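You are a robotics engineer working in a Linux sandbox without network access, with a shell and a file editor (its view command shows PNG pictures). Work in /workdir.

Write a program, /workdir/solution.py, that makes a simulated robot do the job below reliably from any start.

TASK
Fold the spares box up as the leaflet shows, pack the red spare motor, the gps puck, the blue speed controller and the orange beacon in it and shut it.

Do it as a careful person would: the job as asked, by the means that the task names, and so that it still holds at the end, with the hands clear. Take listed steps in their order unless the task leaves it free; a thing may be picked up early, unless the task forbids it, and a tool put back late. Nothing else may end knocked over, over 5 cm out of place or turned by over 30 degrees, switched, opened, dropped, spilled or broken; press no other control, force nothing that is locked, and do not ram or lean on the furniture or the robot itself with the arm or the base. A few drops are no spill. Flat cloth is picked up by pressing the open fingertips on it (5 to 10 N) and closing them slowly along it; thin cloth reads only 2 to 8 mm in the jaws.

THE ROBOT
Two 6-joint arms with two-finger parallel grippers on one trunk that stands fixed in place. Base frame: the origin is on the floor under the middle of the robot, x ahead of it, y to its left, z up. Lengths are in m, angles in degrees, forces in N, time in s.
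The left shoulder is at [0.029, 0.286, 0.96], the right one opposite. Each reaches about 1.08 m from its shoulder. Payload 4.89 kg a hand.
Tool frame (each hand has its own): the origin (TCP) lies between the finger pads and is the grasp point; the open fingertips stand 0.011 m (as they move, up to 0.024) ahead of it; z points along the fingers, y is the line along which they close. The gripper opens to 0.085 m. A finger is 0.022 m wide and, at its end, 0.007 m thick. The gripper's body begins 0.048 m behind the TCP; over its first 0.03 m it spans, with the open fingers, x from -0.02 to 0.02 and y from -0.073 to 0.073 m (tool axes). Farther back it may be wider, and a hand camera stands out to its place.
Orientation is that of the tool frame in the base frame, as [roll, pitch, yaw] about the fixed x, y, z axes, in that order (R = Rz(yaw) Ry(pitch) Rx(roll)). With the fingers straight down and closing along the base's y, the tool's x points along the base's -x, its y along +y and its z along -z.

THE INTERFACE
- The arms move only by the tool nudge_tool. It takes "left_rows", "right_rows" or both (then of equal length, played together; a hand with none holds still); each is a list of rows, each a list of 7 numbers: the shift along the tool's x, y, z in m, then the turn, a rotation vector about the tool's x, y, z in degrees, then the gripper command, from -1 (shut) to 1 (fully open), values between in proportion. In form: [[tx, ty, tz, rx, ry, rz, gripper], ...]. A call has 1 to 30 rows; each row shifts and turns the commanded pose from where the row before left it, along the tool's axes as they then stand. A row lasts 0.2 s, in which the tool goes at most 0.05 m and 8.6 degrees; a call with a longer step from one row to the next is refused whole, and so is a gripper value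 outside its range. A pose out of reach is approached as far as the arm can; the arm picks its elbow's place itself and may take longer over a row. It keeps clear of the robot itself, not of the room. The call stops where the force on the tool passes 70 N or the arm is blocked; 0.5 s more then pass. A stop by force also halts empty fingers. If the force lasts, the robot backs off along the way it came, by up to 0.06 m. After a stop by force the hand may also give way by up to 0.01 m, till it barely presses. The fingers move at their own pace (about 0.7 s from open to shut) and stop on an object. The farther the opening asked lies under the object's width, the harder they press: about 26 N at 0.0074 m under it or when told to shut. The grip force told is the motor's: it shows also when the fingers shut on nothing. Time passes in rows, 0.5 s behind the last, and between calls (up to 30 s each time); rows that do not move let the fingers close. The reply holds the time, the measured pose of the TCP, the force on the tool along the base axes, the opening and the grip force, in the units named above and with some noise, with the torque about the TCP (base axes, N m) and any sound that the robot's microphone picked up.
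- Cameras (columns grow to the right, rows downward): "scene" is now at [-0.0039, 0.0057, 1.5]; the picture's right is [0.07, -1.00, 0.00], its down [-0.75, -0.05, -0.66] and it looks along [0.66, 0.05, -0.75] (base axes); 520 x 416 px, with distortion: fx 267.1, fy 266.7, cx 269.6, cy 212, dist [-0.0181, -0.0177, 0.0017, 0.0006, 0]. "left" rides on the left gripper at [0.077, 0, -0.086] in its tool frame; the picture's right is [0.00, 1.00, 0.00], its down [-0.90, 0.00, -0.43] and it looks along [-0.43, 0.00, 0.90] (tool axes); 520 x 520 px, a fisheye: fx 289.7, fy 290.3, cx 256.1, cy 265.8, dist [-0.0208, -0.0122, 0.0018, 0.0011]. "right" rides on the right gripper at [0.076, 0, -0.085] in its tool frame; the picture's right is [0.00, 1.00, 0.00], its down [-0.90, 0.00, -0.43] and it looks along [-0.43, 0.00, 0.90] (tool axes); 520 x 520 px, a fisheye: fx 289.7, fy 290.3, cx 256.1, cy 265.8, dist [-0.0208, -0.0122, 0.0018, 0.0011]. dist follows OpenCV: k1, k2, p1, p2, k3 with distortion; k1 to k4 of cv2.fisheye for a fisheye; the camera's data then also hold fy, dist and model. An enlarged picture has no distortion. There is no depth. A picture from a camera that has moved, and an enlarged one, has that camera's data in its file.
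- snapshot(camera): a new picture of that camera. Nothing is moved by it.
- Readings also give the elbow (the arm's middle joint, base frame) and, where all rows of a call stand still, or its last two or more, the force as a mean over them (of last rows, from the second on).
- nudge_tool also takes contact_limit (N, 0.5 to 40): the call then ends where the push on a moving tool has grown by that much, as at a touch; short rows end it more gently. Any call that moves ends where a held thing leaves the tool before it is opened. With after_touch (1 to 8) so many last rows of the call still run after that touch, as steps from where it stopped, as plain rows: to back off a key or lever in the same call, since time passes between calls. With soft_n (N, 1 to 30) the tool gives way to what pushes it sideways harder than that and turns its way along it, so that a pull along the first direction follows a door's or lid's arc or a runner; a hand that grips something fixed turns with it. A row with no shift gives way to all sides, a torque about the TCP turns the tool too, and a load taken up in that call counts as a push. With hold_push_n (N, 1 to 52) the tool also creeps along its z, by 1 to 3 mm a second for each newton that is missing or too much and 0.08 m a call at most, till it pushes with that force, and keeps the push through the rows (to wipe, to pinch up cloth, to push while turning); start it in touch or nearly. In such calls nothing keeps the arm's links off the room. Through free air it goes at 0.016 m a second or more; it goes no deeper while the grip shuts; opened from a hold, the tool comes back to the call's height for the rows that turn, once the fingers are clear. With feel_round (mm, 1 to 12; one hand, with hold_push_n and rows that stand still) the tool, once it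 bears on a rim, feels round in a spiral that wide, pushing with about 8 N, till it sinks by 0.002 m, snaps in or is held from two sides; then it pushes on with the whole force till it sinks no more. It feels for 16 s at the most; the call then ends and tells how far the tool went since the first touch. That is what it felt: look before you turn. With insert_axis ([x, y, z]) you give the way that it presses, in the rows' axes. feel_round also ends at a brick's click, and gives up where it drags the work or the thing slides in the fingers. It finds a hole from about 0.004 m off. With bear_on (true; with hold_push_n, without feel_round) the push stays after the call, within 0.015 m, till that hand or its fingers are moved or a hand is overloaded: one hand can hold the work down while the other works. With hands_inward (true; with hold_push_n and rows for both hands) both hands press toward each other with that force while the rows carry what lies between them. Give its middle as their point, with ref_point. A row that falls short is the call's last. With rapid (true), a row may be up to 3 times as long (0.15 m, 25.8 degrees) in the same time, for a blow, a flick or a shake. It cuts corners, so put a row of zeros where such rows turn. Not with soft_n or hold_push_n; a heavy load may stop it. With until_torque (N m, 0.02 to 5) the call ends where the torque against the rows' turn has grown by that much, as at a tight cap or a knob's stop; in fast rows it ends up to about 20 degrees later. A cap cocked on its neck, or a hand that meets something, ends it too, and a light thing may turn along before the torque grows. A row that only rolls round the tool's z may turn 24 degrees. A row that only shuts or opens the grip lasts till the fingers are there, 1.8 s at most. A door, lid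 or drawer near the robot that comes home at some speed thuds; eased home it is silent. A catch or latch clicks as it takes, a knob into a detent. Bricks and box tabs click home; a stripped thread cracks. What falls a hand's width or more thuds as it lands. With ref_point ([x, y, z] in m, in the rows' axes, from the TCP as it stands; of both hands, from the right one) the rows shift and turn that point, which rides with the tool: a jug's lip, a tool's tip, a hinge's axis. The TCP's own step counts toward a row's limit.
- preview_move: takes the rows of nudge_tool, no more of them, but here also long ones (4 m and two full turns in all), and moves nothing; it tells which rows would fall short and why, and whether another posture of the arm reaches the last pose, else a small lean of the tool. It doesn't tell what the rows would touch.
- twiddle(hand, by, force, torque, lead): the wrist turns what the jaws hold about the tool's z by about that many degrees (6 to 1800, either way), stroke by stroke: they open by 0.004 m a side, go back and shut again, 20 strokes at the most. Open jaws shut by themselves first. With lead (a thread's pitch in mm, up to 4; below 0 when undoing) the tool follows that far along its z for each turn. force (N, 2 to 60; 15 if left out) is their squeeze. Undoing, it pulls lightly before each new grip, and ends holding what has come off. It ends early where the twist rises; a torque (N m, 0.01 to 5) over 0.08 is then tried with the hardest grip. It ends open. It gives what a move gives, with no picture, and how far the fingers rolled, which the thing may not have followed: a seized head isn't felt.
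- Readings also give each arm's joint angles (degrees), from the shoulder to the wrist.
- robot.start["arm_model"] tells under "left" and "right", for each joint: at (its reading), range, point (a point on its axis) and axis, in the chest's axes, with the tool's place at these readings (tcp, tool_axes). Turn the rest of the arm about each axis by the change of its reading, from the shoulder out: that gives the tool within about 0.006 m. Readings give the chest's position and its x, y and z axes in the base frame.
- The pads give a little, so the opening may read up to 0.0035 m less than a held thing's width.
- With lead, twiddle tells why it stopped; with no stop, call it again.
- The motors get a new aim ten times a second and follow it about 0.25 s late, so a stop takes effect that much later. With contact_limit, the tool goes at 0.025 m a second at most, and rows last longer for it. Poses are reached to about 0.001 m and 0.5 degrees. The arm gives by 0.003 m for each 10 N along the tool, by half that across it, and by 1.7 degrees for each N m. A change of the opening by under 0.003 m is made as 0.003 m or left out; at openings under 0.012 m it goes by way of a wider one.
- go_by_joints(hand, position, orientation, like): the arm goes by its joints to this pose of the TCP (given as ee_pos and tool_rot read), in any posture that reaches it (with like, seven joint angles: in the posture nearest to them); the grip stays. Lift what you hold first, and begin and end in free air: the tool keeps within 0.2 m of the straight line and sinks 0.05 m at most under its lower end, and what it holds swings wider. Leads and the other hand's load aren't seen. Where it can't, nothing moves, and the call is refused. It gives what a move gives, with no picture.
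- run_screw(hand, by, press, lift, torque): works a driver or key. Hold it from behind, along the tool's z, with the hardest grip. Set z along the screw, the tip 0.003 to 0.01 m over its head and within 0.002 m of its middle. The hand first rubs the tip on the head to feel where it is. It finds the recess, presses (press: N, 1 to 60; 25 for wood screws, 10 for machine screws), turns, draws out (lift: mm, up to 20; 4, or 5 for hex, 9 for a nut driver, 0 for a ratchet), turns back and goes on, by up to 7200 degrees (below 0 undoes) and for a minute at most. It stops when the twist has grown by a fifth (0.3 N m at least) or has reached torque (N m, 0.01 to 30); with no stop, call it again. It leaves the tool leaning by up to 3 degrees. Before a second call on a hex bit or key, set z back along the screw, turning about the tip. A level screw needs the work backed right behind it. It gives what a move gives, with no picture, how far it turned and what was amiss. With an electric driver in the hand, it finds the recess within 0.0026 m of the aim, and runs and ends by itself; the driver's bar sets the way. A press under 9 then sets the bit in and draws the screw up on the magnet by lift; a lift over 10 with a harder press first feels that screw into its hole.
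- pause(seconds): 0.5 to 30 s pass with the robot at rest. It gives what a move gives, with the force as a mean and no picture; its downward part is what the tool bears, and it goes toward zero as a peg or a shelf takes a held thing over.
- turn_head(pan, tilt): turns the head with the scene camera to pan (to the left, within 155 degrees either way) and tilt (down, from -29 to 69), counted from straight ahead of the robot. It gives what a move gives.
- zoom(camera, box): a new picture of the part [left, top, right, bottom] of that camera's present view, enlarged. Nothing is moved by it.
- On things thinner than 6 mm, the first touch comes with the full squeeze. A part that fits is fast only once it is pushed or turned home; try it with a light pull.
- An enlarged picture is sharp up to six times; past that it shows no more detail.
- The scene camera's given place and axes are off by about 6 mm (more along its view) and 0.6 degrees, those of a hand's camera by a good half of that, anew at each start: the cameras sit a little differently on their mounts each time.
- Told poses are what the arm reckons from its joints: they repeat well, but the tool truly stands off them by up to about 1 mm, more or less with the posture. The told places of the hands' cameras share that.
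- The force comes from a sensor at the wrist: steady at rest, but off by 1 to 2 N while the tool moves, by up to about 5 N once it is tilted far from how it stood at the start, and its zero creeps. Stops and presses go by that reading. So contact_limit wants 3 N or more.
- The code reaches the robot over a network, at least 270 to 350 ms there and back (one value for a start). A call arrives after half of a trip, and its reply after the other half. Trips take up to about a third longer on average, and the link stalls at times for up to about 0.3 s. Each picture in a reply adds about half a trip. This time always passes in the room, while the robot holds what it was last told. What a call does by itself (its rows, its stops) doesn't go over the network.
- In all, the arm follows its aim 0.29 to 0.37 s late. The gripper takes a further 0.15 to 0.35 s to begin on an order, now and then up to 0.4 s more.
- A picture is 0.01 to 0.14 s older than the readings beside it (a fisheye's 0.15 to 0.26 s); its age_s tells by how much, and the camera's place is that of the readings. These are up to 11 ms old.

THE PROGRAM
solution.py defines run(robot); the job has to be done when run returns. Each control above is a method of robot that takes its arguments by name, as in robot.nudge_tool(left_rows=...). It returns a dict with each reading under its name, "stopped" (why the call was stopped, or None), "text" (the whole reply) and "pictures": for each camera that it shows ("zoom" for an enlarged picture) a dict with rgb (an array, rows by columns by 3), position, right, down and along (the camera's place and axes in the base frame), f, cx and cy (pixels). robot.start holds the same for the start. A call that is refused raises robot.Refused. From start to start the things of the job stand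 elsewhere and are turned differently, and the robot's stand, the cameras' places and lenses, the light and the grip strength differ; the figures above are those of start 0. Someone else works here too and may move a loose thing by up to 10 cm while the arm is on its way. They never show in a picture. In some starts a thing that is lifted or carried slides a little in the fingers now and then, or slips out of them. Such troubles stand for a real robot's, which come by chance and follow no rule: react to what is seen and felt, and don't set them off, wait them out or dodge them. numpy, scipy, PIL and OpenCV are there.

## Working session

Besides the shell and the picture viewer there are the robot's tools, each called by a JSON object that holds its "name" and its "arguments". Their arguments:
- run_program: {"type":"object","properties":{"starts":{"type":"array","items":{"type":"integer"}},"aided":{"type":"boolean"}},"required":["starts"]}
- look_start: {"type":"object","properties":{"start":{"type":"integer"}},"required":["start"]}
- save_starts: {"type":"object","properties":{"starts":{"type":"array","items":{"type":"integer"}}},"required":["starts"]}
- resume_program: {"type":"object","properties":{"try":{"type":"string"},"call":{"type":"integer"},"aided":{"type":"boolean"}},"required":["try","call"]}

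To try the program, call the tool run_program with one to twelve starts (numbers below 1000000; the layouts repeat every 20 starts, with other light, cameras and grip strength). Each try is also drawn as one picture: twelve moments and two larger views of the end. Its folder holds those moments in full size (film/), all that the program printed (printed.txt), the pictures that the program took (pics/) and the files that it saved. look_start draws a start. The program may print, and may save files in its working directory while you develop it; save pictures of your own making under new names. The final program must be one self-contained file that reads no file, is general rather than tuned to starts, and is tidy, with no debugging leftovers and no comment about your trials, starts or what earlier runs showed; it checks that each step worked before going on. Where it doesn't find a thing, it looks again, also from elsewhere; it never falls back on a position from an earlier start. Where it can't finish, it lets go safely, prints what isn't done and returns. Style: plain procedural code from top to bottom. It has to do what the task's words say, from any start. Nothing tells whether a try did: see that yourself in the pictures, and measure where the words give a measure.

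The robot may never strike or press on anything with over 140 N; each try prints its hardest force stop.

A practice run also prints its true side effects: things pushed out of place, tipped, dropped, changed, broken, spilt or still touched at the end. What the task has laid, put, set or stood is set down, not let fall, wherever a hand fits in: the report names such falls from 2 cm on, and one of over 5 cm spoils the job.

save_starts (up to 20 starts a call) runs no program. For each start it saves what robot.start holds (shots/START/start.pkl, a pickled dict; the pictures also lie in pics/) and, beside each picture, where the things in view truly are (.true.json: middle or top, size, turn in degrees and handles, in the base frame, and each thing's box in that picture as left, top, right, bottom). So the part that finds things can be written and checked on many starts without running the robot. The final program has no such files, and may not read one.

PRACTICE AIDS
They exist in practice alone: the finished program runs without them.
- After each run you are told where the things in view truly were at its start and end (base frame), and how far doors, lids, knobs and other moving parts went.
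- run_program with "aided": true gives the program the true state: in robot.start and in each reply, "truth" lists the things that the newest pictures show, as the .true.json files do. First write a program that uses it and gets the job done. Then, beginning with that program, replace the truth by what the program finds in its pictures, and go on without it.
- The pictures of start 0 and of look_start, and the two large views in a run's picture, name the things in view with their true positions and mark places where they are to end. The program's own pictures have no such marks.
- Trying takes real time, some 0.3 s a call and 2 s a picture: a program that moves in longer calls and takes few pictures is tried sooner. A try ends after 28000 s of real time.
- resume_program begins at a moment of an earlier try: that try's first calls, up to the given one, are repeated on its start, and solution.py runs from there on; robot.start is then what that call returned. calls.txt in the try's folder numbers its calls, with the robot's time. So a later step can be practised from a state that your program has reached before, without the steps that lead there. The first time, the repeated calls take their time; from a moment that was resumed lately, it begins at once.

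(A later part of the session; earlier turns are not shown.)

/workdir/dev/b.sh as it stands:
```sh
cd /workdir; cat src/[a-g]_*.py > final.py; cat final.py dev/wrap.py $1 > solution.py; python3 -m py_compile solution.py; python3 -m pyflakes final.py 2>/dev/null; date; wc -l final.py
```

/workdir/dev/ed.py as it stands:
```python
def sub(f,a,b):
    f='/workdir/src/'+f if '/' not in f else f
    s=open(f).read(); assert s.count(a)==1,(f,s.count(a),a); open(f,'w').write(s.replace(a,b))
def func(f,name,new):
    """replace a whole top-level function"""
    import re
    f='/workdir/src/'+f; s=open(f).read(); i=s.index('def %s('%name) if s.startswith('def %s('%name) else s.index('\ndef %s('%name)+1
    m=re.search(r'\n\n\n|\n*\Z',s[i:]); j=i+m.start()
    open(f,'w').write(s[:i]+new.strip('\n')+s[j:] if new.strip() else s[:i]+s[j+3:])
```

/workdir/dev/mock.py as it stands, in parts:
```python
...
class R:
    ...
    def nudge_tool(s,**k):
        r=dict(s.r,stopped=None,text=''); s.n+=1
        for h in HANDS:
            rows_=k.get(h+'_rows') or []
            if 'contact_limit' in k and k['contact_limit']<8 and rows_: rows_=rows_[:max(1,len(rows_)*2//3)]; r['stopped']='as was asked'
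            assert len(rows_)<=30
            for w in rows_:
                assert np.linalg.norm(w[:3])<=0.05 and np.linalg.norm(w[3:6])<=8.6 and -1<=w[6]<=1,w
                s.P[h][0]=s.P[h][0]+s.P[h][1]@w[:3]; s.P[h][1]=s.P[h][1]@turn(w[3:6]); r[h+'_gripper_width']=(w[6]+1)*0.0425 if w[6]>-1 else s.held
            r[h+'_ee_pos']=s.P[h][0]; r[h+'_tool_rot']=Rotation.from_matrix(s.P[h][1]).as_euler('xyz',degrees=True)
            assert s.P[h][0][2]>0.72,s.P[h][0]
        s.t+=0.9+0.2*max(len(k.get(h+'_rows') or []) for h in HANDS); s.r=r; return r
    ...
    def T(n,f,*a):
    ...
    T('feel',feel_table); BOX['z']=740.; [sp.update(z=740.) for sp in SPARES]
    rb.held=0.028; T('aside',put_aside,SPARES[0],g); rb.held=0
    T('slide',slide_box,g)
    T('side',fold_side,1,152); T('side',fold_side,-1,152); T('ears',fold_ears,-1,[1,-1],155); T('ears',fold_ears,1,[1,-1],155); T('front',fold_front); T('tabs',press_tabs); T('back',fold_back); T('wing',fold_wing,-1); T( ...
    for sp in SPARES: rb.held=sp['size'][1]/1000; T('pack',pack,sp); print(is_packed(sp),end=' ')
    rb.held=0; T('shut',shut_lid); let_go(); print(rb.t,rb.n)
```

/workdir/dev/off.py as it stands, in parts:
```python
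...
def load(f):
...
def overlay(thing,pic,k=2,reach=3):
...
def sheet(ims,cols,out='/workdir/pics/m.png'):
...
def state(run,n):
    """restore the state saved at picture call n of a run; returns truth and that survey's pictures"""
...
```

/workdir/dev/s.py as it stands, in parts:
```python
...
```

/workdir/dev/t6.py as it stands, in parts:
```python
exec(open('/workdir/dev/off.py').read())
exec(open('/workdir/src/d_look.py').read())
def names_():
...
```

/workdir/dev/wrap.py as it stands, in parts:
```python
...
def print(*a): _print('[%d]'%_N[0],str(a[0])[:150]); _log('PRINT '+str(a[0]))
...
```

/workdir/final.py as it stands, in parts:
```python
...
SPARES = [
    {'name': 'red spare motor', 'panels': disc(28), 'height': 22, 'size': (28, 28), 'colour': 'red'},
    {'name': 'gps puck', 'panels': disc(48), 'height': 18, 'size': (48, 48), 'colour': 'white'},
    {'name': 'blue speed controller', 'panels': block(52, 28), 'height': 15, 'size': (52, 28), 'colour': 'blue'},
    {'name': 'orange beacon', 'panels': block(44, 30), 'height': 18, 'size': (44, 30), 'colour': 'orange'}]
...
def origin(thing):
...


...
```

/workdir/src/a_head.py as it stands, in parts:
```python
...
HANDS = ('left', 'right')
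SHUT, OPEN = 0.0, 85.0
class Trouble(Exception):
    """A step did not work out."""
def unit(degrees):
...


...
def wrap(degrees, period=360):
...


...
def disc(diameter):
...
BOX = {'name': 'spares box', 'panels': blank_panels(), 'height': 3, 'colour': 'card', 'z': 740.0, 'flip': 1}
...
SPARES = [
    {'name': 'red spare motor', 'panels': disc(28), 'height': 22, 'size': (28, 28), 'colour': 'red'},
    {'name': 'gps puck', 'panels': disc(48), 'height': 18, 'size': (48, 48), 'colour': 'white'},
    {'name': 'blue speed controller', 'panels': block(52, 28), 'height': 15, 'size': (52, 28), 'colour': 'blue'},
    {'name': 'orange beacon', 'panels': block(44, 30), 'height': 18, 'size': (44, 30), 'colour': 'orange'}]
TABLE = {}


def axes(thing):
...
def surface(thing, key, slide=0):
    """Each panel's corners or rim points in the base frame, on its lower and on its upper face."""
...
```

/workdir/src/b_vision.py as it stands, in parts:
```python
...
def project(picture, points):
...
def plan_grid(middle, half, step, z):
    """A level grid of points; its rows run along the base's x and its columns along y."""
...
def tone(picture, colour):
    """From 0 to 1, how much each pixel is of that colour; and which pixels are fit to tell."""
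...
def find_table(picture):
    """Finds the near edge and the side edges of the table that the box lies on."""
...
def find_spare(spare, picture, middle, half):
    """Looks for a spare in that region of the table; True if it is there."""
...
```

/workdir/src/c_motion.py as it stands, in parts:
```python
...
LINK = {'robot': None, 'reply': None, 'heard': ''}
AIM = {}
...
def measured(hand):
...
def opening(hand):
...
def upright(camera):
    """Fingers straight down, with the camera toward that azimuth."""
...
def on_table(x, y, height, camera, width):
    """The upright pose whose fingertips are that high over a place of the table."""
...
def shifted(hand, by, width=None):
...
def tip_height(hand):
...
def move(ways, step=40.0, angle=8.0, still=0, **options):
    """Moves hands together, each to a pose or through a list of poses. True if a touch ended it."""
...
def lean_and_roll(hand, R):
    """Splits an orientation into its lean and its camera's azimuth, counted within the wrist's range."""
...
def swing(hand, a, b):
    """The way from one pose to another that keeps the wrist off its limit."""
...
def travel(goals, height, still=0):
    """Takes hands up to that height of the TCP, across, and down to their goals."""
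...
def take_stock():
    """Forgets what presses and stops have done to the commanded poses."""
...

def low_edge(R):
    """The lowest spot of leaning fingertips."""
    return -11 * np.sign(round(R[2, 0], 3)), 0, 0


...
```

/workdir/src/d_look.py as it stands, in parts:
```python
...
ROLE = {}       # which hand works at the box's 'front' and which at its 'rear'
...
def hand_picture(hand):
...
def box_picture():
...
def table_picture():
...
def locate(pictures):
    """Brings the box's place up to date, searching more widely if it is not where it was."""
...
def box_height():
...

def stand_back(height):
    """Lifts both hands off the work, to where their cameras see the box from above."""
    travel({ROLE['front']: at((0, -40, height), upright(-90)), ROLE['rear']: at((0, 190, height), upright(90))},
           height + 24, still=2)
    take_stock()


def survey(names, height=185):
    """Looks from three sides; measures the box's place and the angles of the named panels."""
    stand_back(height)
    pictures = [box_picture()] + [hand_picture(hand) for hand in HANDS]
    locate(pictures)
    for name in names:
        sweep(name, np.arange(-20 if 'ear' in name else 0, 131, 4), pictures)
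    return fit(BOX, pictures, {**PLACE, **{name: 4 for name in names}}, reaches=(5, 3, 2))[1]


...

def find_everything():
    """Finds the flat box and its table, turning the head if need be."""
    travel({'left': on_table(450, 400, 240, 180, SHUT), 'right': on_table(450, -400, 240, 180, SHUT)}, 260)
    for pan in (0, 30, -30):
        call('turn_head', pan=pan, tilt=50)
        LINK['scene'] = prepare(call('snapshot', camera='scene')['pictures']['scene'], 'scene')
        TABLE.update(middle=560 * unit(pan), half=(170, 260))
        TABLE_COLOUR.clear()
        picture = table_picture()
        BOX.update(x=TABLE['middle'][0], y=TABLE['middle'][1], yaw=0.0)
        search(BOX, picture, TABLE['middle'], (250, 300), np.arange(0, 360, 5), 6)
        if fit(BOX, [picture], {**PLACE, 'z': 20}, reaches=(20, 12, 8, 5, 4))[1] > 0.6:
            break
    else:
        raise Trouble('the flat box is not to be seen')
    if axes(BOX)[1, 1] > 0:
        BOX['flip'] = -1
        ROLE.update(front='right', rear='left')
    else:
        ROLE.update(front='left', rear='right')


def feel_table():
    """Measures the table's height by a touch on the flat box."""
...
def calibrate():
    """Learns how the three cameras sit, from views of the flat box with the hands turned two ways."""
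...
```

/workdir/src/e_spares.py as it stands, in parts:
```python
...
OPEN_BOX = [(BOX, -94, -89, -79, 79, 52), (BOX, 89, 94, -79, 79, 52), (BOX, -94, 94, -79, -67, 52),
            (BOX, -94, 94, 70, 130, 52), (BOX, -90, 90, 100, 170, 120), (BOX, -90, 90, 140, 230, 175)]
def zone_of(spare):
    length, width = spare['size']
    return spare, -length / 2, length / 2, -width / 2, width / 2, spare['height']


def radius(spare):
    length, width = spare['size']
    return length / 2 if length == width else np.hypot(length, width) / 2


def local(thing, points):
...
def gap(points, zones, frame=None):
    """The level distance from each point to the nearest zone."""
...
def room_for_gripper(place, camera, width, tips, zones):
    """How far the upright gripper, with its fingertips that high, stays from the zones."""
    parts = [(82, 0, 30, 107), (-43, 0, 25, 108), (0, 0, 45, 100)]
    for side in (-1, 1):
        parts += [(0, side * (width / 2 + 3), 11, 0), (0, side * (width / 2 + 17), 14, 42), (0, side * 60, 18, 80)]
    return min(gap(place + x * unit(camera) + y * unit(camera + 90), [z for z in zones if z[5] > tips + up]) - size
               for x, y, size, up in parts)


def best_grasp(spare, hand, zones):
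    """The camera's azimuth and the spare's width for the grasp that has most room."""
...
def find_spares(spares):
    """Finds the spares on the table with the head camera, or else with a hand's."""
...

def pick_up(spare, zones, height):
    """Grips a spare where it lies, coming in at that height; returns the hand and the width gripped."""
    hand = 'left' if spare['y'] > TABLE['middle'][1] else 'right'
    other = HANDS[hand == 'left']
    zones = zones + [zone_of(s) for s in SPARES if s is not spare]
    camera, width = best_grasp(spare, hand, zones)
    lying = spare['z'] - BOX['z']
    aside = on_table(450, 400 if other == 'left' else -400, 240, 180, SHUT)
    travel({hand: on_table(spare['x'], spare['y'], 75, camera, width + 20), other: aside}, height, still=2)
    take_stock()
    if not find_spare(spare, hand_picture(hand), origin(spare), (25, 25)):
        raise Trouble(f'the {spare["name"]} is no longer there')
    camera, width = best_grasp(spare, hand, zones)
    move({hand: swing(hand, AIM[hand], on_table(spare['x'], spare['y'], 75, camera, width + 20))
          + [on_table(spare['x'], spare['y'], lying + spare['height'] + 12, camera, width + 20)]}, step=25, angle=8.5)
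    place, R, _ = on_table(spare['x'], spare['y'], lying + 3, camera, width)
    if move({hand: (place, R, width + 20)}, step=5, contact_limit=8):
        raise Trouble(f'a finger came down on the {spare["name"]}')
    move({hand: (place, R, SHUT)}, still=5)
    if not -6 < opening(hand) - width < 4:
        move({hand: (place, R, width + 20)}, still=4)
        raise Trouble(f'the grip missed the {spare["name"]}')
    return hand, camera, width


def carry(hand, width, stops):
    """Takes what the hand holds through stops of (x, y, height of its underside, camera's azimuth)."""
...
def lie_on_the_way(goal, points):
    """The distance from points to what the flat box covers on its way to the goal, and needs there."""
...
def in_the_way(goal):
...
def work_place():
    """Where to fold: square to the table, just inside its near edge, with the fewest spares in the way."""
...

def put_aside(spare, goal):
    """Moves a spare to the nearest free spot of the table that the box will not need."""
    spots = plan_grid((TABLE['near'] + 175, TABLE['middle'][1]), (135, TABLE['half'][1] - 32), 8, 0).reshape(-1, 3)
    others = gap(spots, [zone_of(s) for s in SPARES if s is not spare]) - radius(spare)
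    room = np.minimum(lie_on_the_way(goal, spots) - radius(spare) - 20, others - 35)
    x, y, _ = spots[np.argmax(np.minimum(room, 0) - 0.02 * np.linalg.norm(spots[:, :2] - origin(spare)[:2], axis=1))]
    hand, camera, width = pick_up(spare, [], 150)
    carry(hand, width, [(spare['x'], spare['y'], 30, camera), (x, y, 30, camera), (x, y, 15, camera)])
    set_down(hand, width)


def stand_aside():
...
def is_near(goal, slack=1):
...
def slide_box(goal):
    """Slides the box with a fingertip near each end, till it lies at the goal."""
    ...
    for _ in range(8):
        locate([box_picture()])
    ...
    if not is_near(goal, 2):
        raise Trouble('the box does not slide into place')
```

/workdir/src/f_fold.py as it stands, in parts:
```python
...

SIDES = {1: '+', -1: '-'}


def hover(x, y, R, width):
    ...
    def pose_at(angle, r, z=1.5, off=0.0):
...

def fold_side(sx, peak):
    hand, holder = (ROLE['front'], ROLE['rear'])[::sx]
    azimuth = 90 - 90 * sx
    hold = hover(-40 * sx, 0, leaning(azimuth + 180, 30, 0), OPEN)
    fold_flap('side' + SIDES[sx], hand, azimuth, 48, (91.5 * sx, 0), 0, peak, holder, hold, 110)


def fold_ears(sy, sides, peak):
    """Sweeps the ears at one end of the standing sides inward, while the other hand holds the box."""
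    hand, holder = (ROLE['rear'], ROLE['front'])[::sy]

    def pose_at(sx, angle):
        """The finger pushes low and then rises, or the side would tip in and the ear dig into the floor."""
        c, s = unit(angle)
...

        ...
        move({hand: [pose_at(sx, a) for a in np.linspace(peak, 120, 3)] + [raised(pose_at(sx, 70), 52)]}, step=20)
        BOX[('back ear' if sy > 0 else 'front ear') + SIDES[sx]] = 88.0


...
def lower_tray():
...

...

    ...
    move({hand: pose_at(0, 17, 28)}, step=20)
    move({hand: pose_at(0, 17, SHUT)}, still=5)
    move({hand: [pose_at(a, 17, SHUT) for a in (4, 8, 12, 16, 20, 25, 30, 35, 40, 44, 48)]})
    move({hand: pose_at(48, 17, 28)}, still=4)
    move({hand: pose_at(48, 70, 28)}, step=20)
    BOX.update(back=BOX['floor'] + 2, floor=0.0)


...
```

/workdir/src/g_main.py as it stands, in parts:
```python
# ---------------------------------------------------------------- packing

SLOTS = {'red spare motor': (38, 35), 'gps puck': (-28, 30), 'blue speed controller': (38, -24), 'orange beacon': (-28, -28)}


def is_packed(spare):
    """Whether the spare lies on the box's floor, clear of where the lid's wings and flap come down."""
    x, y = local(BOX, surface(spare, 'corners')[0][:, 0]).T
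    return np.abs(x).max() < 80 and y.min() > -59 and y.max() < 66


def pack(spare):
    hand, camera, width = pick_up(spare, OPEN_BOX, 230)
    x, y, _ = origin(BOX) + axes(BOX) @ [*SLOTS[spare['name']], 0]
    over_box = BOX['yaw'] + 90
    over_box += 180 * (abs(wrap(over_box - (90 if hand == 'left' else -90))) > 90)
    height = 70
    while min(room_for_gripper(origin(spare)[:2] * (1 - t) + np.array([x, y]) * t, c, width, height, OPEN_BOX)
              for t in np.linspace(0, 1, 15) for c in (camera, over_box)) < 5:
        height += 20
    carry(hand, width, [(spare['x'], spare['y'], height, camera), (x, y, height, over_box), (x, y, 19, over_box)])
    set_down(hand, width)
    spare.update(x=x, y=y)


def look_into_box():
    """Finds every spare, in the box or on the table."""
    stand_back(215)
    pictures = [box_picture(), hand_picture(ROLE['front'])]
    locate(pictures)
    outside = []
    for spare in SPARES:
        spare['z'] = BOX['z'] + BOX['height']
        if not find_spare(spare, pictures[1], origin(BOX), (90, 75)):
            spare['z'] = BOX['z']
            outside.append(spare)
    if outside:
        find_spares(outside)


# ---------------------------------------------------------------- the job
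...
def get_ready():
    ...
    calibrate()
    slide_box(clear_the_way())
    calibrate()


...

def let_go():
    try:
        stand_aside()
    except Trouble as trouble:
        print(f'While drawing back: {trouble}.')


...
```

```bash
cd /workdir && sed -n '/^\[245 /,$p' runs/040_start19/log.txt | grep -v "travel\|SPARE.*scene" | cut -c1-175 | sed 's/<[a-z_]*:[0-9]*//' | head -120
```

```text
[247 530] SPARE red left False true [0.76, -0.301, 0.751] tilt 0
[247 530] SPARE white left False true [0.498, -0.318, 0.749] tilt 0
[247 530] SPARE blue left False true [0.767, 0.253, 0.748] tilt 0
[247 530] SPARE orange left False true [0.664, 0.276, 0.749] tilt 0
[250 537] SPARE red right True at 755,-303 err -5.3,-2.0,-0.0 true [0.76, -0.301, 0.751] tilt 0
[251 539] pick_up:779 |r -182.4,358.2,34.2 e -0.2,-0.1,0.2 F 0.2,-0.2,1.0 w48
[252 541] pick_up:782 |r -182.1,358.3,5.2 e 0.1,-0.0,-0.2 F 0.7,-0.3,0.5 w48
[253 544] pick_up:784 |r -182.1,358.3,2.4 e 0.1,-0.0,-0.2 F 0.1,-0.3,0.7 w0
[254 547] pick_up:786 |r -182.1,358.3,5.2 e 0.1,-0.0,-0.2 F 0.1,-0.3,0.7 w48
[254 547] PRINT While trying to pack the red spare motor: the grip missed the red spare motor.
[257 551] SPARE red left False true [0.831, -0.283, 0.751] tilt 0
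[257 551] SPARE white left False true [0.498, -0.318, 0.749] tilt 0
[257 551] SPARE blue left False true [0.767, 0.253, 0.748] tilt 0
[257 551] SPARE orange left False true [0.664, 0.276, 0.749] tilt 0
[258 551] PRINT It did not work to pack the red spare motor.
[260 558] SPARE red right True at 826,-285 err -5.4,-1.8,-0.0 true [0.831, -0.283, 0.751] tilt 0
[261 560] pick_up:779 |r -252.0,340.5,34.0 e 0.6,0.3,0.0 F 0.0,-0.4,0.3 w48
[262 562] pick_up:782 |r -252.3,340.4,5.0 e 0.3,0.2,-0.4 F 0.0,-0.3,0.8 w48
[263 564] pick_up:784 |r -252.3,340.4,2.4 e 0.3,0.2,-0.2 F -0.0,-0.4,0.8 w28
[264 569] carry:796 |r 39.2,36.1,21.5 e 1.1,1.1,-0.1 F 0.3,-0.5,0.2 w28
[265 572] set_down:804 |r 39.6,35.7,5.7 e 1.4,0.7,0.0 F -0.6,-0.0,1.3 w28 True
[266 574] set_down:807 |r 39.6,35.7,7.3 e 1.4,0.7,0.0 F -0.3,-0.1,1.2 w41
[267 576] set_down:808 |r 38.9,35.7,67.5 e 0.8,0.7,0.2 F -0.1,0.3,0.3 w41
[270 580] SPARE red left True at 532,25 err -0.8,-1.3,0.0 true [0.533, 0.026, 0.754] tilt 0
[270 580] SPARE white left False true [0.498, -0.318, 0.749] tilt 0
[270 580] SPARE blue left False true [0.767, 0.253, 0.748] tilt 0
[270 580] SPARE orange left False true [0.664, 0.276, 0.749] tilt 0
[273 586] SPARE white right True at 495,-319 err -3.2,-0.7,0.0 true [0.498, -0.318, 0.749] tilt 0
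[274 588] pick_up:779 |r 78.1,374.0,29.6 e 0.0,-0.0,-0.4 F -0.1,-0.3,0.7 w68
[275 590] pick_up:782 |r 78.0,373.7,7.5 e -0.1,-0.3,-0.1 F 0.3,-0.3,1.1 w68
[276 593] pick_up:784 |r 78.1,373.7,0.3 e 0.0,-0.3,0.1 F -0.1,-0.4,1.0 w48
[277 598] carry:796 |r -27.0,29.3,17.5 e 1.0,-0.8,-1.7 F 0.1,-0.4,0.4 w48
[278 600] set_down:804 |r -27.7,29.3,3.0 e 0.3,-0.8,0.0 F -0.5,-0.2,1.0 w48 True
[279 602] set_down:807 |r -27.6,29.3,8.3 e 0.4,-0.8,0.0 F -0.2,-0.3,0.9 w60
[280 604] set_down:808 |r -27.0,29.3,68.4 e 1.1,-0.8,0.1 F -0.3,-0.6,0.1 w60
[283 608] SPARE red left True at 532,25 err -0.9,-0.8,0.0 true [0.533, 0.026, 0.754] tilt 0
[283 608] SPARE white left True at 599,30 err -0.7,-0.2,-0.0 true [0.6, 0.03, 0.752] tilt 0
[283 608] SPARE blue left False true [0.767, 0.253, 0.748] tilt 0
[283 608] SPARE orange left False true [0.664, 0.276, 0.749] tilt 0
[286 614] SPARE blue left True at 767,252 err 0.0,-0.8,-0.4 true [0.767, 0.253, 0.748] tilt 0
[287 616] pick_up:779 |l -194.0,-196.5,26.2 e -0.1,0.5,-0.8 F -0.6,0.3,0.8 w48
[288 618] pick_up:782 |l -194.1,-196.6,4.7 e -0.1,0.5,-0.7 F -0.1,0.5,1.4 w48
[289 621] pick_up:784 |l -194.1,-196.6,2.3 e -0.1,0.5,-0.3 F -0.5,0.4,1.6 w28
[290 625] carry:796 |l 37.8,-23.0,20.9 e -0.1,1.1,-0.7 F -0.7,0.3,0.2 w28
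[291 627] set_down:804 |l 37.5,-23.2,5.4 e -0.4,0.9,0.0 F -0.6,0.7,1.2 w28 True
[292 629] set_down:807 |l 37.5,-23.2,7.0 e -0.4,0.9,0.0 F -0.5,0.3,0.5 w40
[293 631] set_down:808 |l 38.4,-23.2,66.6 e 0.5,0.9,-0.4 F -0.8,0.3,0.1 w40
[296 636] SPARE red left True at 532,25 err -0.9,-1.0,0.0 true [0.533, 0.026, 0.754] tilt 0
[296 636] SPARE white left True at 599,30 err -0.7,0.1,-0.0 true [0.6, 0.03, 0.752] tilt 0
[296 636] SPARE blue left True at 535,78 err -0.3,-0.3,1.1 true [0.535, 0.078, 0.751] tilt 0
[296 636] SPARE orange left False true [0.664, 0.276, 0.749] tilt 0
[299 642] SPARE orange left True at 663,275 err -1.0,-0.9,-0.6 true [0.664, 0.276, 0.749] tilt 0
[300 644] pick_up:779 |l -90.3,-220.2,30.0 e 0.0,-0.3,-0.0 F -0.1,-0.1,0.5 w50
[301 646] pick_up:782 |l -90.3,-220.1,5.7 e 0.0,-0.2,0.0 F -0.7,-0.1,1.0 w50
[302 649] pick_up:784 |l -90.2,-220.2,2.6 e 0.1,-0.2,0.1 F -0.6,-0.2,1.4 w30
[303 653] carry:796 |l -27.9,-27.4,20.7 e 0.2,0.7,-0.8 F -0.4,0.0,0.4 w30
[304 656] set_down:804 |l -28.0,-28.2,5.7 e 0.1,-0.1,0.0 F -0.6,-0.1,1.1 w30 True
[305 658] set_down:807 |l -28.0,-28.2,7.6 e 0.1,-0.1,0.0 F -0.4,-0.2,0.5 w42
[306 660] set_down:808 |l -28.0,-28.4,68.0 e 0.1,-0.3,0.4 F -0.1,-0.3,0.2 w42
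[309 664] SPARE red left True at 532,25 err -1.0,-1.1,0.0 true [0.533, 0.026, 0.754] tilt 0
[309 664] SPARE white left True at 599,30 err -0.9,-0.4,-0.0 true [0.6, 0.03, 0.752] tilt 0
[309 664] SPARE blue left True at 535,78 err -0.4,0.1,0.9 true [0.535, 0.078, 0.751] tilt 0
[309 664] SPARE orange left True at 600,82 err -1.3,-1.1,-0.4 true [0.601, 0.083, 0.752] tilt 0
[311 668] locate at 573,55,179.9 z740.1 front 89/89 top 88/88 inner 91/91 back 42/? flap 57/56 side+ 90/91 wing+ 103/101 frontE+ 90/90 backE+ 84/? side- 90/? wing- 102/101 fro
[312 671] approach:640 |l 0.2,-80.0,59.4 e 0.1,0.4,-0.2 F 2.0,1.6,2.2 w0 |r 1.2,290.1,70.1 e 1.2,0.2,-0.0 F -2.7,0.4,0.4 w0
[313 673] touch_down:538 |l 0.4,-80.5,49.3 e 0.3,-0.1,0.0 F 2.2,1.4,2.1 w0 True
[314 674] shut_lid:1091 |l 0.1,-80.7,48.9 e 0.1,-0.3,2.1 F 3.3,0.0,6.8 w0
[315 681] shut_lid:1095 |l F 2.3,-0.6,7.0 |r 0.4,13.0,86.0 e 0.3,0.4,2.1 F -3.8,0.9,2.9 w0
[316 683] shut_lid:1096 |l 0.7,-140.5,126.6 e 0.6,-0.1,-0.2 F 2.5,1.2,0.9 w0 |r F -3.3,2.2,1.6
[317 686] shut_lid:1097 |l 0.3,-46.0,144.0 e 0.3,0.5,0.0 F -0.5,-0.6,0.3 w46 |r F -3.4,1.1,1.8
[318 689] shut_lid:1098 |l 0.5,-53.2,97.6 e 0.5,0.4,0.8 F -0.5,0.5,1.1 w46
[319 692] shut_lid:1099 |r 0.8,90.1,38.8 e 0.8,0.5,0.7 F -1.2,0.0,0.3 w0
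[320 695] shut_lid:1102 |l 0.3,-36.9,88.0 e 0.3,-0.7,1.1 F 0.8,-3.6,2.2 w47 |r F -1.0,4.3,0.4
[321 698] shut_lid:1103 |l 0.3,-40.1,65.6 e 0.3,-0.0,0.8 F 1.6,-3.2,2.0 w47 |r F -1.2,4.5,0.4
[322 700] shut_lid:1104 |l 0.3,-59.6,68.4 e 0.3,0.7,0.8 F 0.8,2.3,1.4 w46
[323 702] shut_lid:1105 |l 0.4,-63.2,49.5 e 0.4,0.6,0.9 F 0.1,-0.3,2.1 w46
[325 713] shut_lid:1107 |l 0.4,-63.2,89.3 e 0.4,0.6,0.7 F 0.2,0.5,-0.2 w46
[326 715] shut_lid:1108 |r 0.7,130.0,39.2 e 0.7,0.4,1.1 F -1.3,-0.3,-0.2 w0
[330 720] SURVEY ['back', 'lid'] q0.99 at 574,59,179.8 z740.1 front 89/89 top 88/88 inner 91/91 back 88/? lid 91/93 flap 90/87 side+ 90/91 wing+ 103/100 frontE+ 90/90 backE+ 8
```

```bash
cd /workdir && grep -h "SPARE.*\(left\|right\) True" runs/039_start[06]/log.txt runs/040_start[02]/log.txt | grep -v "0.75[1-4]\] tilt\|xx" | cut -c1-100 | head; grep -h "SPARE red \(left\|right\) True" runs/039_start[06]/log.txt runs/040_start[02]/log.txt | cut -c1-100 | head -4; cat > dev/t5.py <<'EOF'
exec(open('/workdir/dev/off.py').read())
ims=[]
for run,n,k in (('040_start19',260,0),('040_start19',273,1),('040_start19',286,2),('040_start19',299,3)):
    S=state(run,n); p=load(S['files'][n]); s=SPARES[k]; t=S['truth'][s['name']]
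    find_spare(s,p,origin(s),(25,25)); uv=project(p,origin(s)+[0,0,10]).astype(int)
    a=overlay(s,p,3); s.update(x=1000*t['centre'][0],y=1000*t['centre'][1],yaw=t['yaw']); b=overlay(s,p,3); v=tone(p,s['colour']); c=cv2.resize(np.uint8(255*np.dstack([v[0],v[0],1-v[1]])),None,fx=3,fy=3)
    ims.append([i[uv[1]*3-150:uv[1]*3+150,uv[0]*3-150:uv[0]*3+150] for i in (a,b,c)]); print(t.get('size'))
sheet([ims[j][i] for i in range(3) for j in range(4)],4)
EOF
python3 dev/t5.py
```

```text
[20 34] SPARE blue left True at 825,251 err 0.2,0.7,-0.4 true [0.825, 0.25, 0.748] tilt 0
[31 57] SPARE orange left True at 529,297 err 1.1,1.7,-1.4 true [0.528, 0.295, 0.749] tilt 0
[31 57] SPARE orange left True at 663,153 err 0.5,-1.7,0.2 true [0.663, 0.155, 0.749] tilt 0
[39 75] SPARE orange left True at 689,75 err -0.1,-2.2,0.6 true [0.689, 0.077, 0.749] tilt 0
[20 34] SPARE blue left True at 825,251 err 0.1,0.9,-0.6 true [0.825, 0.25, 0.748] tilt 0
[31 57] SPARE orange left True at 529,297 err 1.2,1.7,0.7 true [0.528, 0.295, 0.749] tilt 0
[255 538] SPARE white right True at 751,-95 err -2.6,-0.5,-0.0 true [0.754, -0.094, 0.749] tilt 0
[268 566] SPARE blue left True at 755,122 err 0.4,0.8,0.7 true [0.755, 0.121, 0.748] tilt 0
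[281 593] SPARE orange left True at 639,312 err 0.3,1.5,0.8 true [0.639, 0.31, 0.749] tilt 0
[20 34] SPARE red right True at 594,-257 err -3.8,-0.8,0.0 true [0.598, -0.256, 0.751] tilt 0
[20 34] SPARE red right True at 659,-230 err -2.6,-0.6,-0.0 true [0.662, -0.229, 0.751] tilt 0
[242 510] SPARE red right True at 671,-246 err -2.4,-1.0,-0.0 true [0.673, -0.245, 0.751] tilt 0
[252 532] SPARE red left True at 485,36 err 0.3,-0.5,0.0 true [0.485, 0.036, 0.754] tilt 0
[0.028, 0.028, 0.022]
[0.048, 0.048, 0.018]
[0.052, 0.028, 0.017]
[0.044, 0.03, 0.018]
```

View /workdir/pics/m.png

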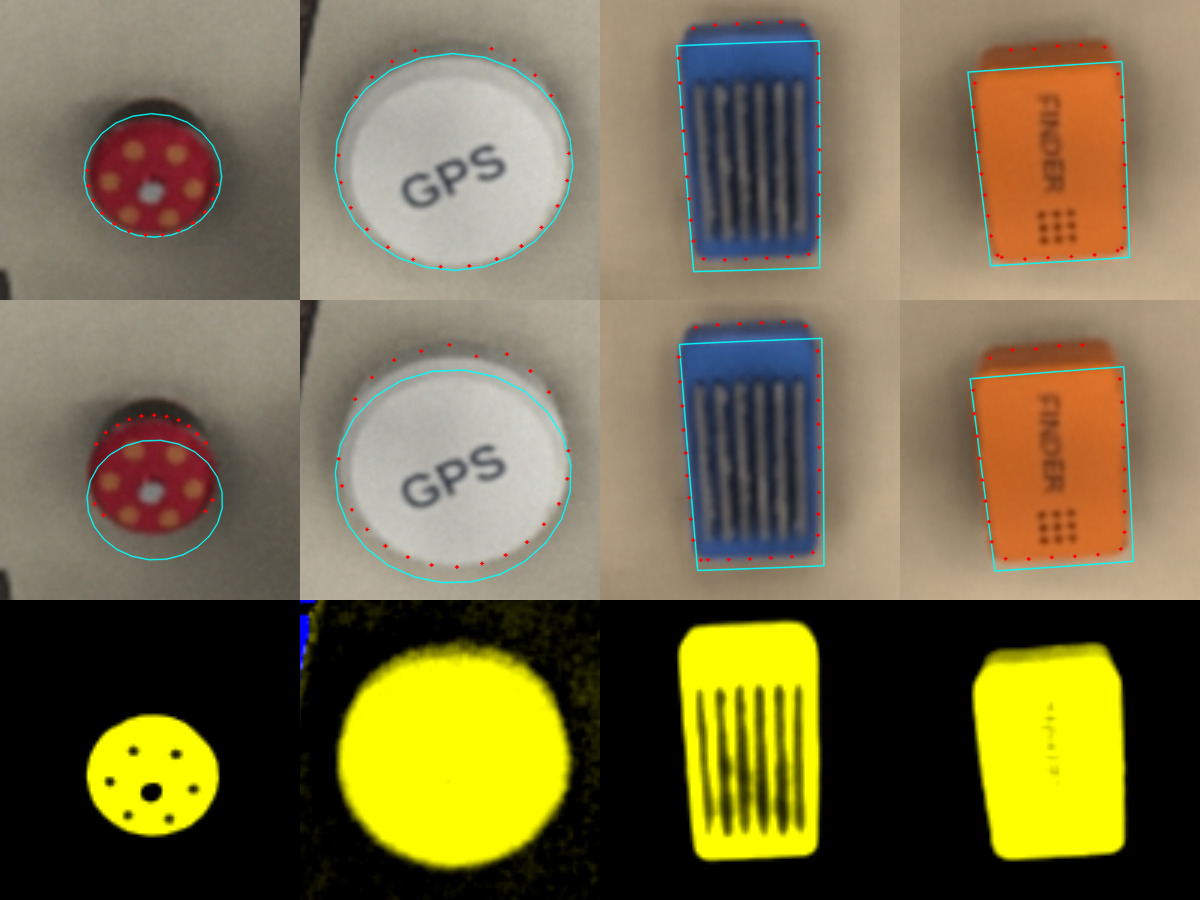

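```bash
cd /workdir && python3 - <<'EOF'
import sys; sys.path.insert(0,'dev')
from ed import *
sub('a_head.py',"'panels': disc(28), 'height': 22","'panels': disc(28), 'height': 16")
sub('a_head.py',"'panels': disc(48), 'height': 18","'panels': disc(48), 'height': 15")
sub('a_head.py',"TABLE = {}\n","TALLEST_SPARE = 22\nTABLE = {}\n")
f='e_spares.py'
sub(f,"width / 2, spare['height']\n","width / 2, TALLEST_SPARE\n")
sub(f,'''def radius(spare):''','''def zones_but(spare):
    return [zone_of(other) for other in SPARES if other is not spare]


def radius(spare):''')
sub(f,'''    return min(gap(place + x * unit(camera) + y * unit(camera + 90), [z for z in zones if z[5] > tips + up]) - size
               for x, y, size, up in parts)
''','''    return np.min([gap(place + x * unit(camera) + y * unit(camera + 90), [z for z in zones if z[5] > tips + up]) - size
                   for x, y, size, up in parts], 0)
''')
func(f,'pick_up','''
def pick_up(spare, zones, height):
    """Grips a spare where it lies, coming in at that height; returns the hand, its azimuth and the width."""
    hand = 'left' if spare['y'] > TABLE['middle'][1] else 'right'
    camera, width = best_grasp(spare, hand, zones)
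    look = 75
    while room_for_gripper(origin(spare)[:2], camera, width + 20, look - 10, zones) < 0:
        look += 20
    travel({**parking(), hand: on_table(spare['x'], spare['y'], look, camera, width + 20)}, height, still=2)
    take_stock()
    if not find_spare(spare, hand_picture(hand), origin(spare), (25, 25)):
        raise Trouble(f'the {spare["name"]} is no longer there')
    camera, width = best_grasp(spare, hand, zones)
    move({hand: swing(hand, AIM[hand], on_table(spare['x'], spare['y'], look, camera, width + 20))}, angle=8.5)
    lying = spare['z'] - BOX['z']
    if room_for_gripper(origin(spare)[:2], camera, width + 20, lying + 3, zones) > 3:
        move({hand: on_table(spare['x'], spare['y'], lying + TALLEST_SPARE + 12, camera, width + 20)}, step=25)
    place, R, _ = on_table(spare['x'], spare['y'], lying + 3, camera, width)
    if move({hand: (place, R, width + 20)}, step=5, contact_limit=8) and tip_height(hand) > lying + 11:
        raise Trouble(f'the fingers did not get down beside the {spare["name"]}')
    move({hand: shifted(hand, (0, 0, 0), SHUT)}, still=5)
    if not 12 < opening(hand) < width + 6:
        move({hand: shifted(hand, (0, 0, 0), width + 20)}, still=4)
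        raise Trouble(f'the grip missed the {spare["name"]}')
    return hand, camera, opening(hand)
''')
func(f,'carry','''
def carry(spare, hand, width, cameras, target, zones):
    """Takes a gripped spare to just over the target, never higher than what lies in between demands."""
    start = origin(spare)[:2]
    first, last = (lean_and_roll(hand, upright(camera))[3] for camera in cameras)
    stops = []
    for t in np.linspace(0, 1, int(max(np.linalg.norm(target - start) / 20, abs(last - first) / 8)) + 2):
        place, camera, height = start + (target - start) * t, first + (last - first) * t, 0
        while min(room_for_gripper(place, camera, width, height, zones),
                  gap(place, [z for z in zones if z[5] > height]) - radius(spare)) < 5:
            height += 6
        stops.append((*place, height + 20, camera))
    way = [on_table(x, y, max(stop[2] for stop in stops[max(0, k - 1):k + 2]), camera, width)
           for k, (x, y, _, camera) in enumerate(stops)] + [on_table(*target, 21, last, width)]
    move({hand: [(place, R, SHUT) for place, R, _ in way]}, step=30, angle=8.5)
    if opening(hand) < 10:
        raise Trouble(f'the {spare["name"]} has slipped from the fingers')
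''')
func(f,'set_down','''
def set_down():
    """If a hand holds something, lowers that till it stands, and lets go."""
    for hand in HANDS:
        width = opening(hand)
        if AIM[hand][2] == SHUT and width > 10:
            move({hand: shifted(hand, (0, 0, -tip_height(hand) - 3))}, step=3, contact_limit=4)
            move({hand: shifted(hand, (0, 0, 0), min(width + 12, OPEN))}, still=4)
            move({hand: shifted(hand, (0, 0, 60))}, step=20)
''')
func(f,'put_aside','''
def put_aside(spare, goal):
    """Moves a spare to the nearest free spot of the table that the box will not need."""
    spots = plan_grid((TABLE['near'] + 175, TABLE['middle'][1]), (135, TABLE['half'][1] - 32), 8, 0)
    spots = spots.reshape(-1, 3)[:, :2]
    room = np.minimum(lie_on_the_way(goal, spots) - 20, gap(spots, zones_but(spare)) - 35) - radius(spare)
    spot = spots[np.argmax(np.minimum(room, 0) - 0.02 * np.linalg.norm(spots - origin(spare)[:2], axis=1))]
    zones = zones_but(spare) + [(BOX, -140, 140, -133, 308, box_height())]
    hand, camera, width = pick_up(spare, zones, box_height() + 150)
    carry(spare, hand, width, (camera, camera), spot, zones)
''')
func(f,'stand_aside','')
func(f,'clear_the_way','''
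def clear_the_way(goal):
    """Puts aside the spares that lie where the box or the fingers have to go."""
    for _ in range(10):
        if not in_the_way(goal):
            return
        try:
            put_aside(in_the_way(goal)[0], goal)
        except Trouble as trouble:
            print(f'While making room: {trouble}.')
        set_down()
        stand_aside()
        find_spares(SPARES)
    raise Trouble('there is no room to fold')
''')
sub(f,'''        raise Trouble('the box does not slide into place')
''','''        raise Trouble('the box does not slide into place')


def make_room():
    """Clears the table round the box, and slides the box to its work place unless it lies near enough."""
    stand_aside()
    picture = table_picture()
    locate([picture])
    if 'near' not in TABLE:
        find_table(picture)
    find_spares(SPARES)
    goal = work_place()
    started = BOX['side+'] > 8
    if started and (BOX['floor'] > 8 or is_near(dict(goal, y=BOX['y']), 3) and abs(BOX['y'] - goal['y']) < 60):
        goal = dict(BOX)
    clear_the_way(goal)
    slide_box(goal)
''')
sub('c_motion.py','''def low_edge(''','''def parking():
    return {hand: on_table(450, y, 240, 180, SHUT) for hand, y in zip(HANDS, (400, -400))}


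def stand_aside():
    travel(parking(), 260)
    take_stock()


def low_edge(''')
f='d_look.py'
sub(f,"""    travel({'left': on_table(450, 400, 240, 180, SHUT), 'right': on_table(450, -400, 240, 180, SHUT)}, 260)
""","""    stand_aside()
""")
sub(f,"""    if axes(BOX)[1, 1] > 0:
        BOX['flip'] = -1
        ROLE.update(front='right', rear='left')
    else:
        ROLE.update(front='left', rear='right')
""","""    BOX['flip'] = -1 if axes(BOX)[1, 1] > 0 else 1
    ROLE['front'], ROLE['rear'] = HANDS[::BOX['flip']]
""")
sub(f,"def find_everything","def find_box")
sub(f,'"""Finds the flat box and its table, turning','"""Finds the flat box, turning')
sub(f,"TABLE.update(middle=560 * unit(pan), half=(170, 260))","TABLE.clear()\n        TABLE.update(middle=560 * unit(pan), half=(170, 260))")
f='f_fold.py'
sub(f,'''def fold_side(sx, peak):
    hand, holder = (ROLE['front'], ROLE['rear'])[::sx]
    azimuth = 90 - 90 * sx
''','''def fold_side(sx):
    hand, holder = (ROLE['front'], ROLE['rear'])[::sx]
    azimuth, peak = 90 - 90 * sx, 152 if BOX['side' + SIDES[sx]] < 60 else 160
''')
sub(f,'''def fold_ears(sy, sides, peak):''','''def fold_ears(sy):''')
sub(f,'''    hand, holder = (ROLE['rear'], ROLE['front'])[::sy]
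''','''    hand, holder = (ROLE['rear'], ROLE['front'])[::sy]
    ears, peak = {sx: EARS[sy] + a for sx, a in SIDES.items()}, 155
    sides = [sx for sx in ears if BOX[ears[sx]] < 70] or list(ears)
''')
sub(f,"BOX[('back ear' if sy > 0 else 'front ear') + SIDES[sx]] = 88.0","BOX[ears[sx]] = 88.0")
sub(f,"SIDES = {1: '+', -1: '-'}\n","SIDES = {1: '+', -1: '-'}\nEARS = {-1: 'front ear', 1: 'back ear'}\n")
open('src/g_main.py','w').write('''# ---------------------------------------------------------------- packing

SLOTS = {'red spare motor': (38, 35), 'gps puck': (-28, 30),
         'blue speed controller': (38, -24), 'orange beacon': (-28, -28)}


def is_packed(spare):
    """Whether the spare lies on the box's floor, clear of where the lid's wings and flap come down."""
    x, y = local(BOX, surface(spare, 'corners')[0][:, 0]).T
    return np.abs(x).max() < 78 and y.min() > -59 and y.max() < 70


def free_slot(spare, camera, width):
    """The spare's own place in the box, or else the nearest one that has room for it and the fingers."""
    depth = max(spare['size']) if width < np.mean(spare['size']) else min(spare['size'])
    grid = plan_grid((0, 3), (58 - width / 2, 58 - depth / 2), 2, 0).reshape(-1, 3)
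    spots = (origin(BOX) + grid @ axes(BOX).T)[:, :2]
    room = np.minimum(room_for_gripper(spots, camera, width + 12, 3, zones_but(spare)),
                      gap(spots, zones_but(spare)) - radius(spare))
    return spots[np.argmax(20 * np.minimum(room, 2) - np.linalg.norm(grid[:, :2] - SLOTS[spare['name']], axis=1))]


def pack(spare):
    zones = OPEN_BOX + zones_but(spare)
    hand, camera, width = pick_up(spare, zones, 230)
    over_box = BOX['yaw'] + 90
    over_box += 180 * (abs(wrap(over_box - (90 if hand == 'left' else -90))) > 90)
    carry(spare, hand, width, (camera, over_box), free_slot(spare, over_box, width), zones)


def look_into_box():
    """Finds every spare, in the box or on the table."""
    stand_back(215)
    pictures = [box_picture(), hand_picture(ROLE['front'])]
    locate(pictures)
    outside = []
    for spare in SPARES:
        spare['z'] = BOX['z'] + BOX['height']
        if not find_spare(spare, pictures[1], origin(BOX), (90, 75)):
            spare['z'] = BOX['z']
            outside.append(spare)
    if outside:
        find_spares(outside)


# ---------------------------------------------------------------- the job

def insist(what, limits, action, *arguments):
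    """Does a step, again if need be, till the named panels are seen to stand between their limits."""
    for attempt in range(4):
        try:
            if attempt and BOX['back'] < 8:
                make_room()
            action(*arguments)
        except Trouble as trouble:
            print(f'While trying to {what}: {trouble}.')
        try:
            survey(list(limits))
            if all(low <= BOX[name] <= high for name, (low, high) in limits.items()):
                return
        except Trouble as trouble:
            print(f'While checking: {trouble}.')
        print(f'It did not work to {what}.')
    raise Trouble(f'could not {what}')


def get_ready():
    for _ in range(4):
        try:
            find_box()
            feel_table()
            calibrate()
            make_room()
            calibrate()
            return
        except Trouble as trouble:
            print(f'While laying the box ready: {trouble}.')
    raise Trouble('could not lay the box ready')


def fold_tray():
    for sx, a in SIDES.items():
        limits = {'side' + a: (76, 100), 'front ear' + a: (-30, 30), 'back ear' + a: (-30, 30)}
        insist('fold a side up', limits, fold_side, sx)
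    for sy, ear in EARS.items():
        limits = {'side+': (60, 100), 'side-': (60, 100), ear + '+': (70, 120), ear + '-': (70, 120)}
        insist(f'turn the {ear}s in', limits, fold_ears, sy)
    insist('fold the front wall', {'front': (82, 98)}, fold_front)
    insist('press the tabs home', {'front': (82, 98)}, press_tabs)


def fold_lid():
    insist('crease the back wall', {'floor': (25, 60)}, fold_back)
    for sx in (-1, 1):
        insist('fold a wing up', {'wing' + SIDES[sx]: (91, 130)}, fold_wing, sx)
    insist("fold the lid's flap", {'flap': (42, 72)}, fold_lid_flap)
    insist('set the tray down', {'floor': (-4, 4), 'back': (25, 60)}, lower_tray)


def pack_spares():
    for _ in range(16):
        try:
            look_into_box()
            waiting = [spare for spare in SPARES if not is_packed(spare)]
            if not waiting:
                return
            pack(waiting[0])
        except Trouble as trouble:
            print(f'While packing: {trouble}.')
        set_down()
    raise Trouble('could not pack all spares')


def shut_box():
    insist('shut the lid', {'back': (82, 98), 'lid': (84, 100)}, shut_lid)


def run(robot):
    LINK.update(robot=robot, reply=robot.start)
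    AIM.update({hand: (*measured(hand), min(opening(hand), OPEN)) for hand in HANDS})
    stages = [('lay the box ready', get_ready), ('fold the tray', fold_tray), ('fold the lid', fold_lid),
              ('pack the spares', pack_spares), ('shut the box', shut_box)]
    try:
        while stages:
            stages[0][1]()
            stages.pop(0)
    except Trouble as trouble:
        print(f'Stopped: {trouble}. Not done: {", ".join(name for name, _ in stages)}.')
    try:
        set_down()
        stand_aside()
    except Trouble as trouble:
        print(f'While drawing back: {trouble}.')
''')
f='d_look.py'
sub(f,'''def survey(names, height=185):''','''def survey(names):''')
sub(f,'''    stand_back(height)
    pictures = [box''','''    stand_back(185 if BOX['back'] < 8 else 215 if BOX['lid'] < 8 else 260)
    pictures = [box''')
sub('dev/mock.py',"T('side',fold_side,1,152); T('side',fold_side,-1,152); T('ears',fold_ears,-1,[1,-1],155); T('ears',fold_ears,1,[1,-1],155);","T('side',fold_side,1); T('side',fold_side,-1); T('ears',fold_ears,-1); T('ears',fold_ears,1);")
sub('dev/mock.py',"T('aside',put_aside,SPARES[0],g);","T('aside',lambda:(put_aside(SPARES[0],g),set_down()));")
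sub('dev/mock.py',"T('pack',pack,sp); print(is_packed(sp),end=' ')","T('pack',lambda:(pack(sp),print(np.round(local(BOX,AIM[[h for h in HANDS if AIM[h][0][2]<800][0]][0])),end=''),set_down()))")
sub('dev/mock.py',"let_go()","stand_aside()")
sub('dev/mock.py',"if w[6]>-1 else s.held","if w[6]>-1 else s.held*(s.P[h][0][2]<0.775 or s.r[h+'_gripper_width']==s.held)")
EOF
sh dev/b.sh; python3 dev/mock.py | tail -4
```

```text
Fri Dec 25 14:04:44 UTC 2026
1285 final.py
518 90 []
feel 16; aside 22; slide 12; side 36; side 36; ears 41; ears 41; front 50; tabs 10; back 30; wing 37; wing 37; flap 34; lower 20; [38. 35.]pack 28; [-28.  29.]pack 26; [ 38. -25.]pack 26; [-28. -29.]pack 26; shut 52; 584.0999999999999 205
518 -65 []
feel 15; aside 22; slide 12; side 36; side 36; ears 41; ears 41; front 50; tabs 10; back 30; wing 37; wing 37; flap 34; lower 20; [38. 35.]pack 26; [-28.  29.]pack 25; [ 38. -25.]pack 28; [-28. -29.]pack 30; shut 52; 584.9999999999999 206
```

```bash
cd /workdir && python3 - <<'EOF'
import sys; sys.path.insert(0,'dev')
from ed import *
sub('f_fold.py','''    move({hand: pose_at(0, 17, SHUT)}, still=5)
    move({hand: [pose_at(a, 17, SHUT) for a in (4, 8, 12, 16, 20, 25, 30, 35, 40, 44, 48)]})
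    move({hand: pose_at(48, 17, 28)}, still=4)
''','''    try:
        move({hand: pose_at(0, 17, SHUT)}, still=5)
        move({hand: [pose_at(a, 17, SHUT) for a in (4, 8, 12, 16, 20, 25, 30, 35, 40, 44, 48)]})
    finally:
        move({hand: shifted(hand, (0, 0, 0), 28)}, still=4)
''')
EOF
sh dev/b.sh; python3 dev/mock.py | tail -1 | cut -c1-50
```

```text
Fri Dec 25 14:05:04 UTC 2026
1287 final.py
feel 15; aside 22; slide 12; side 36; side 36; ear
```

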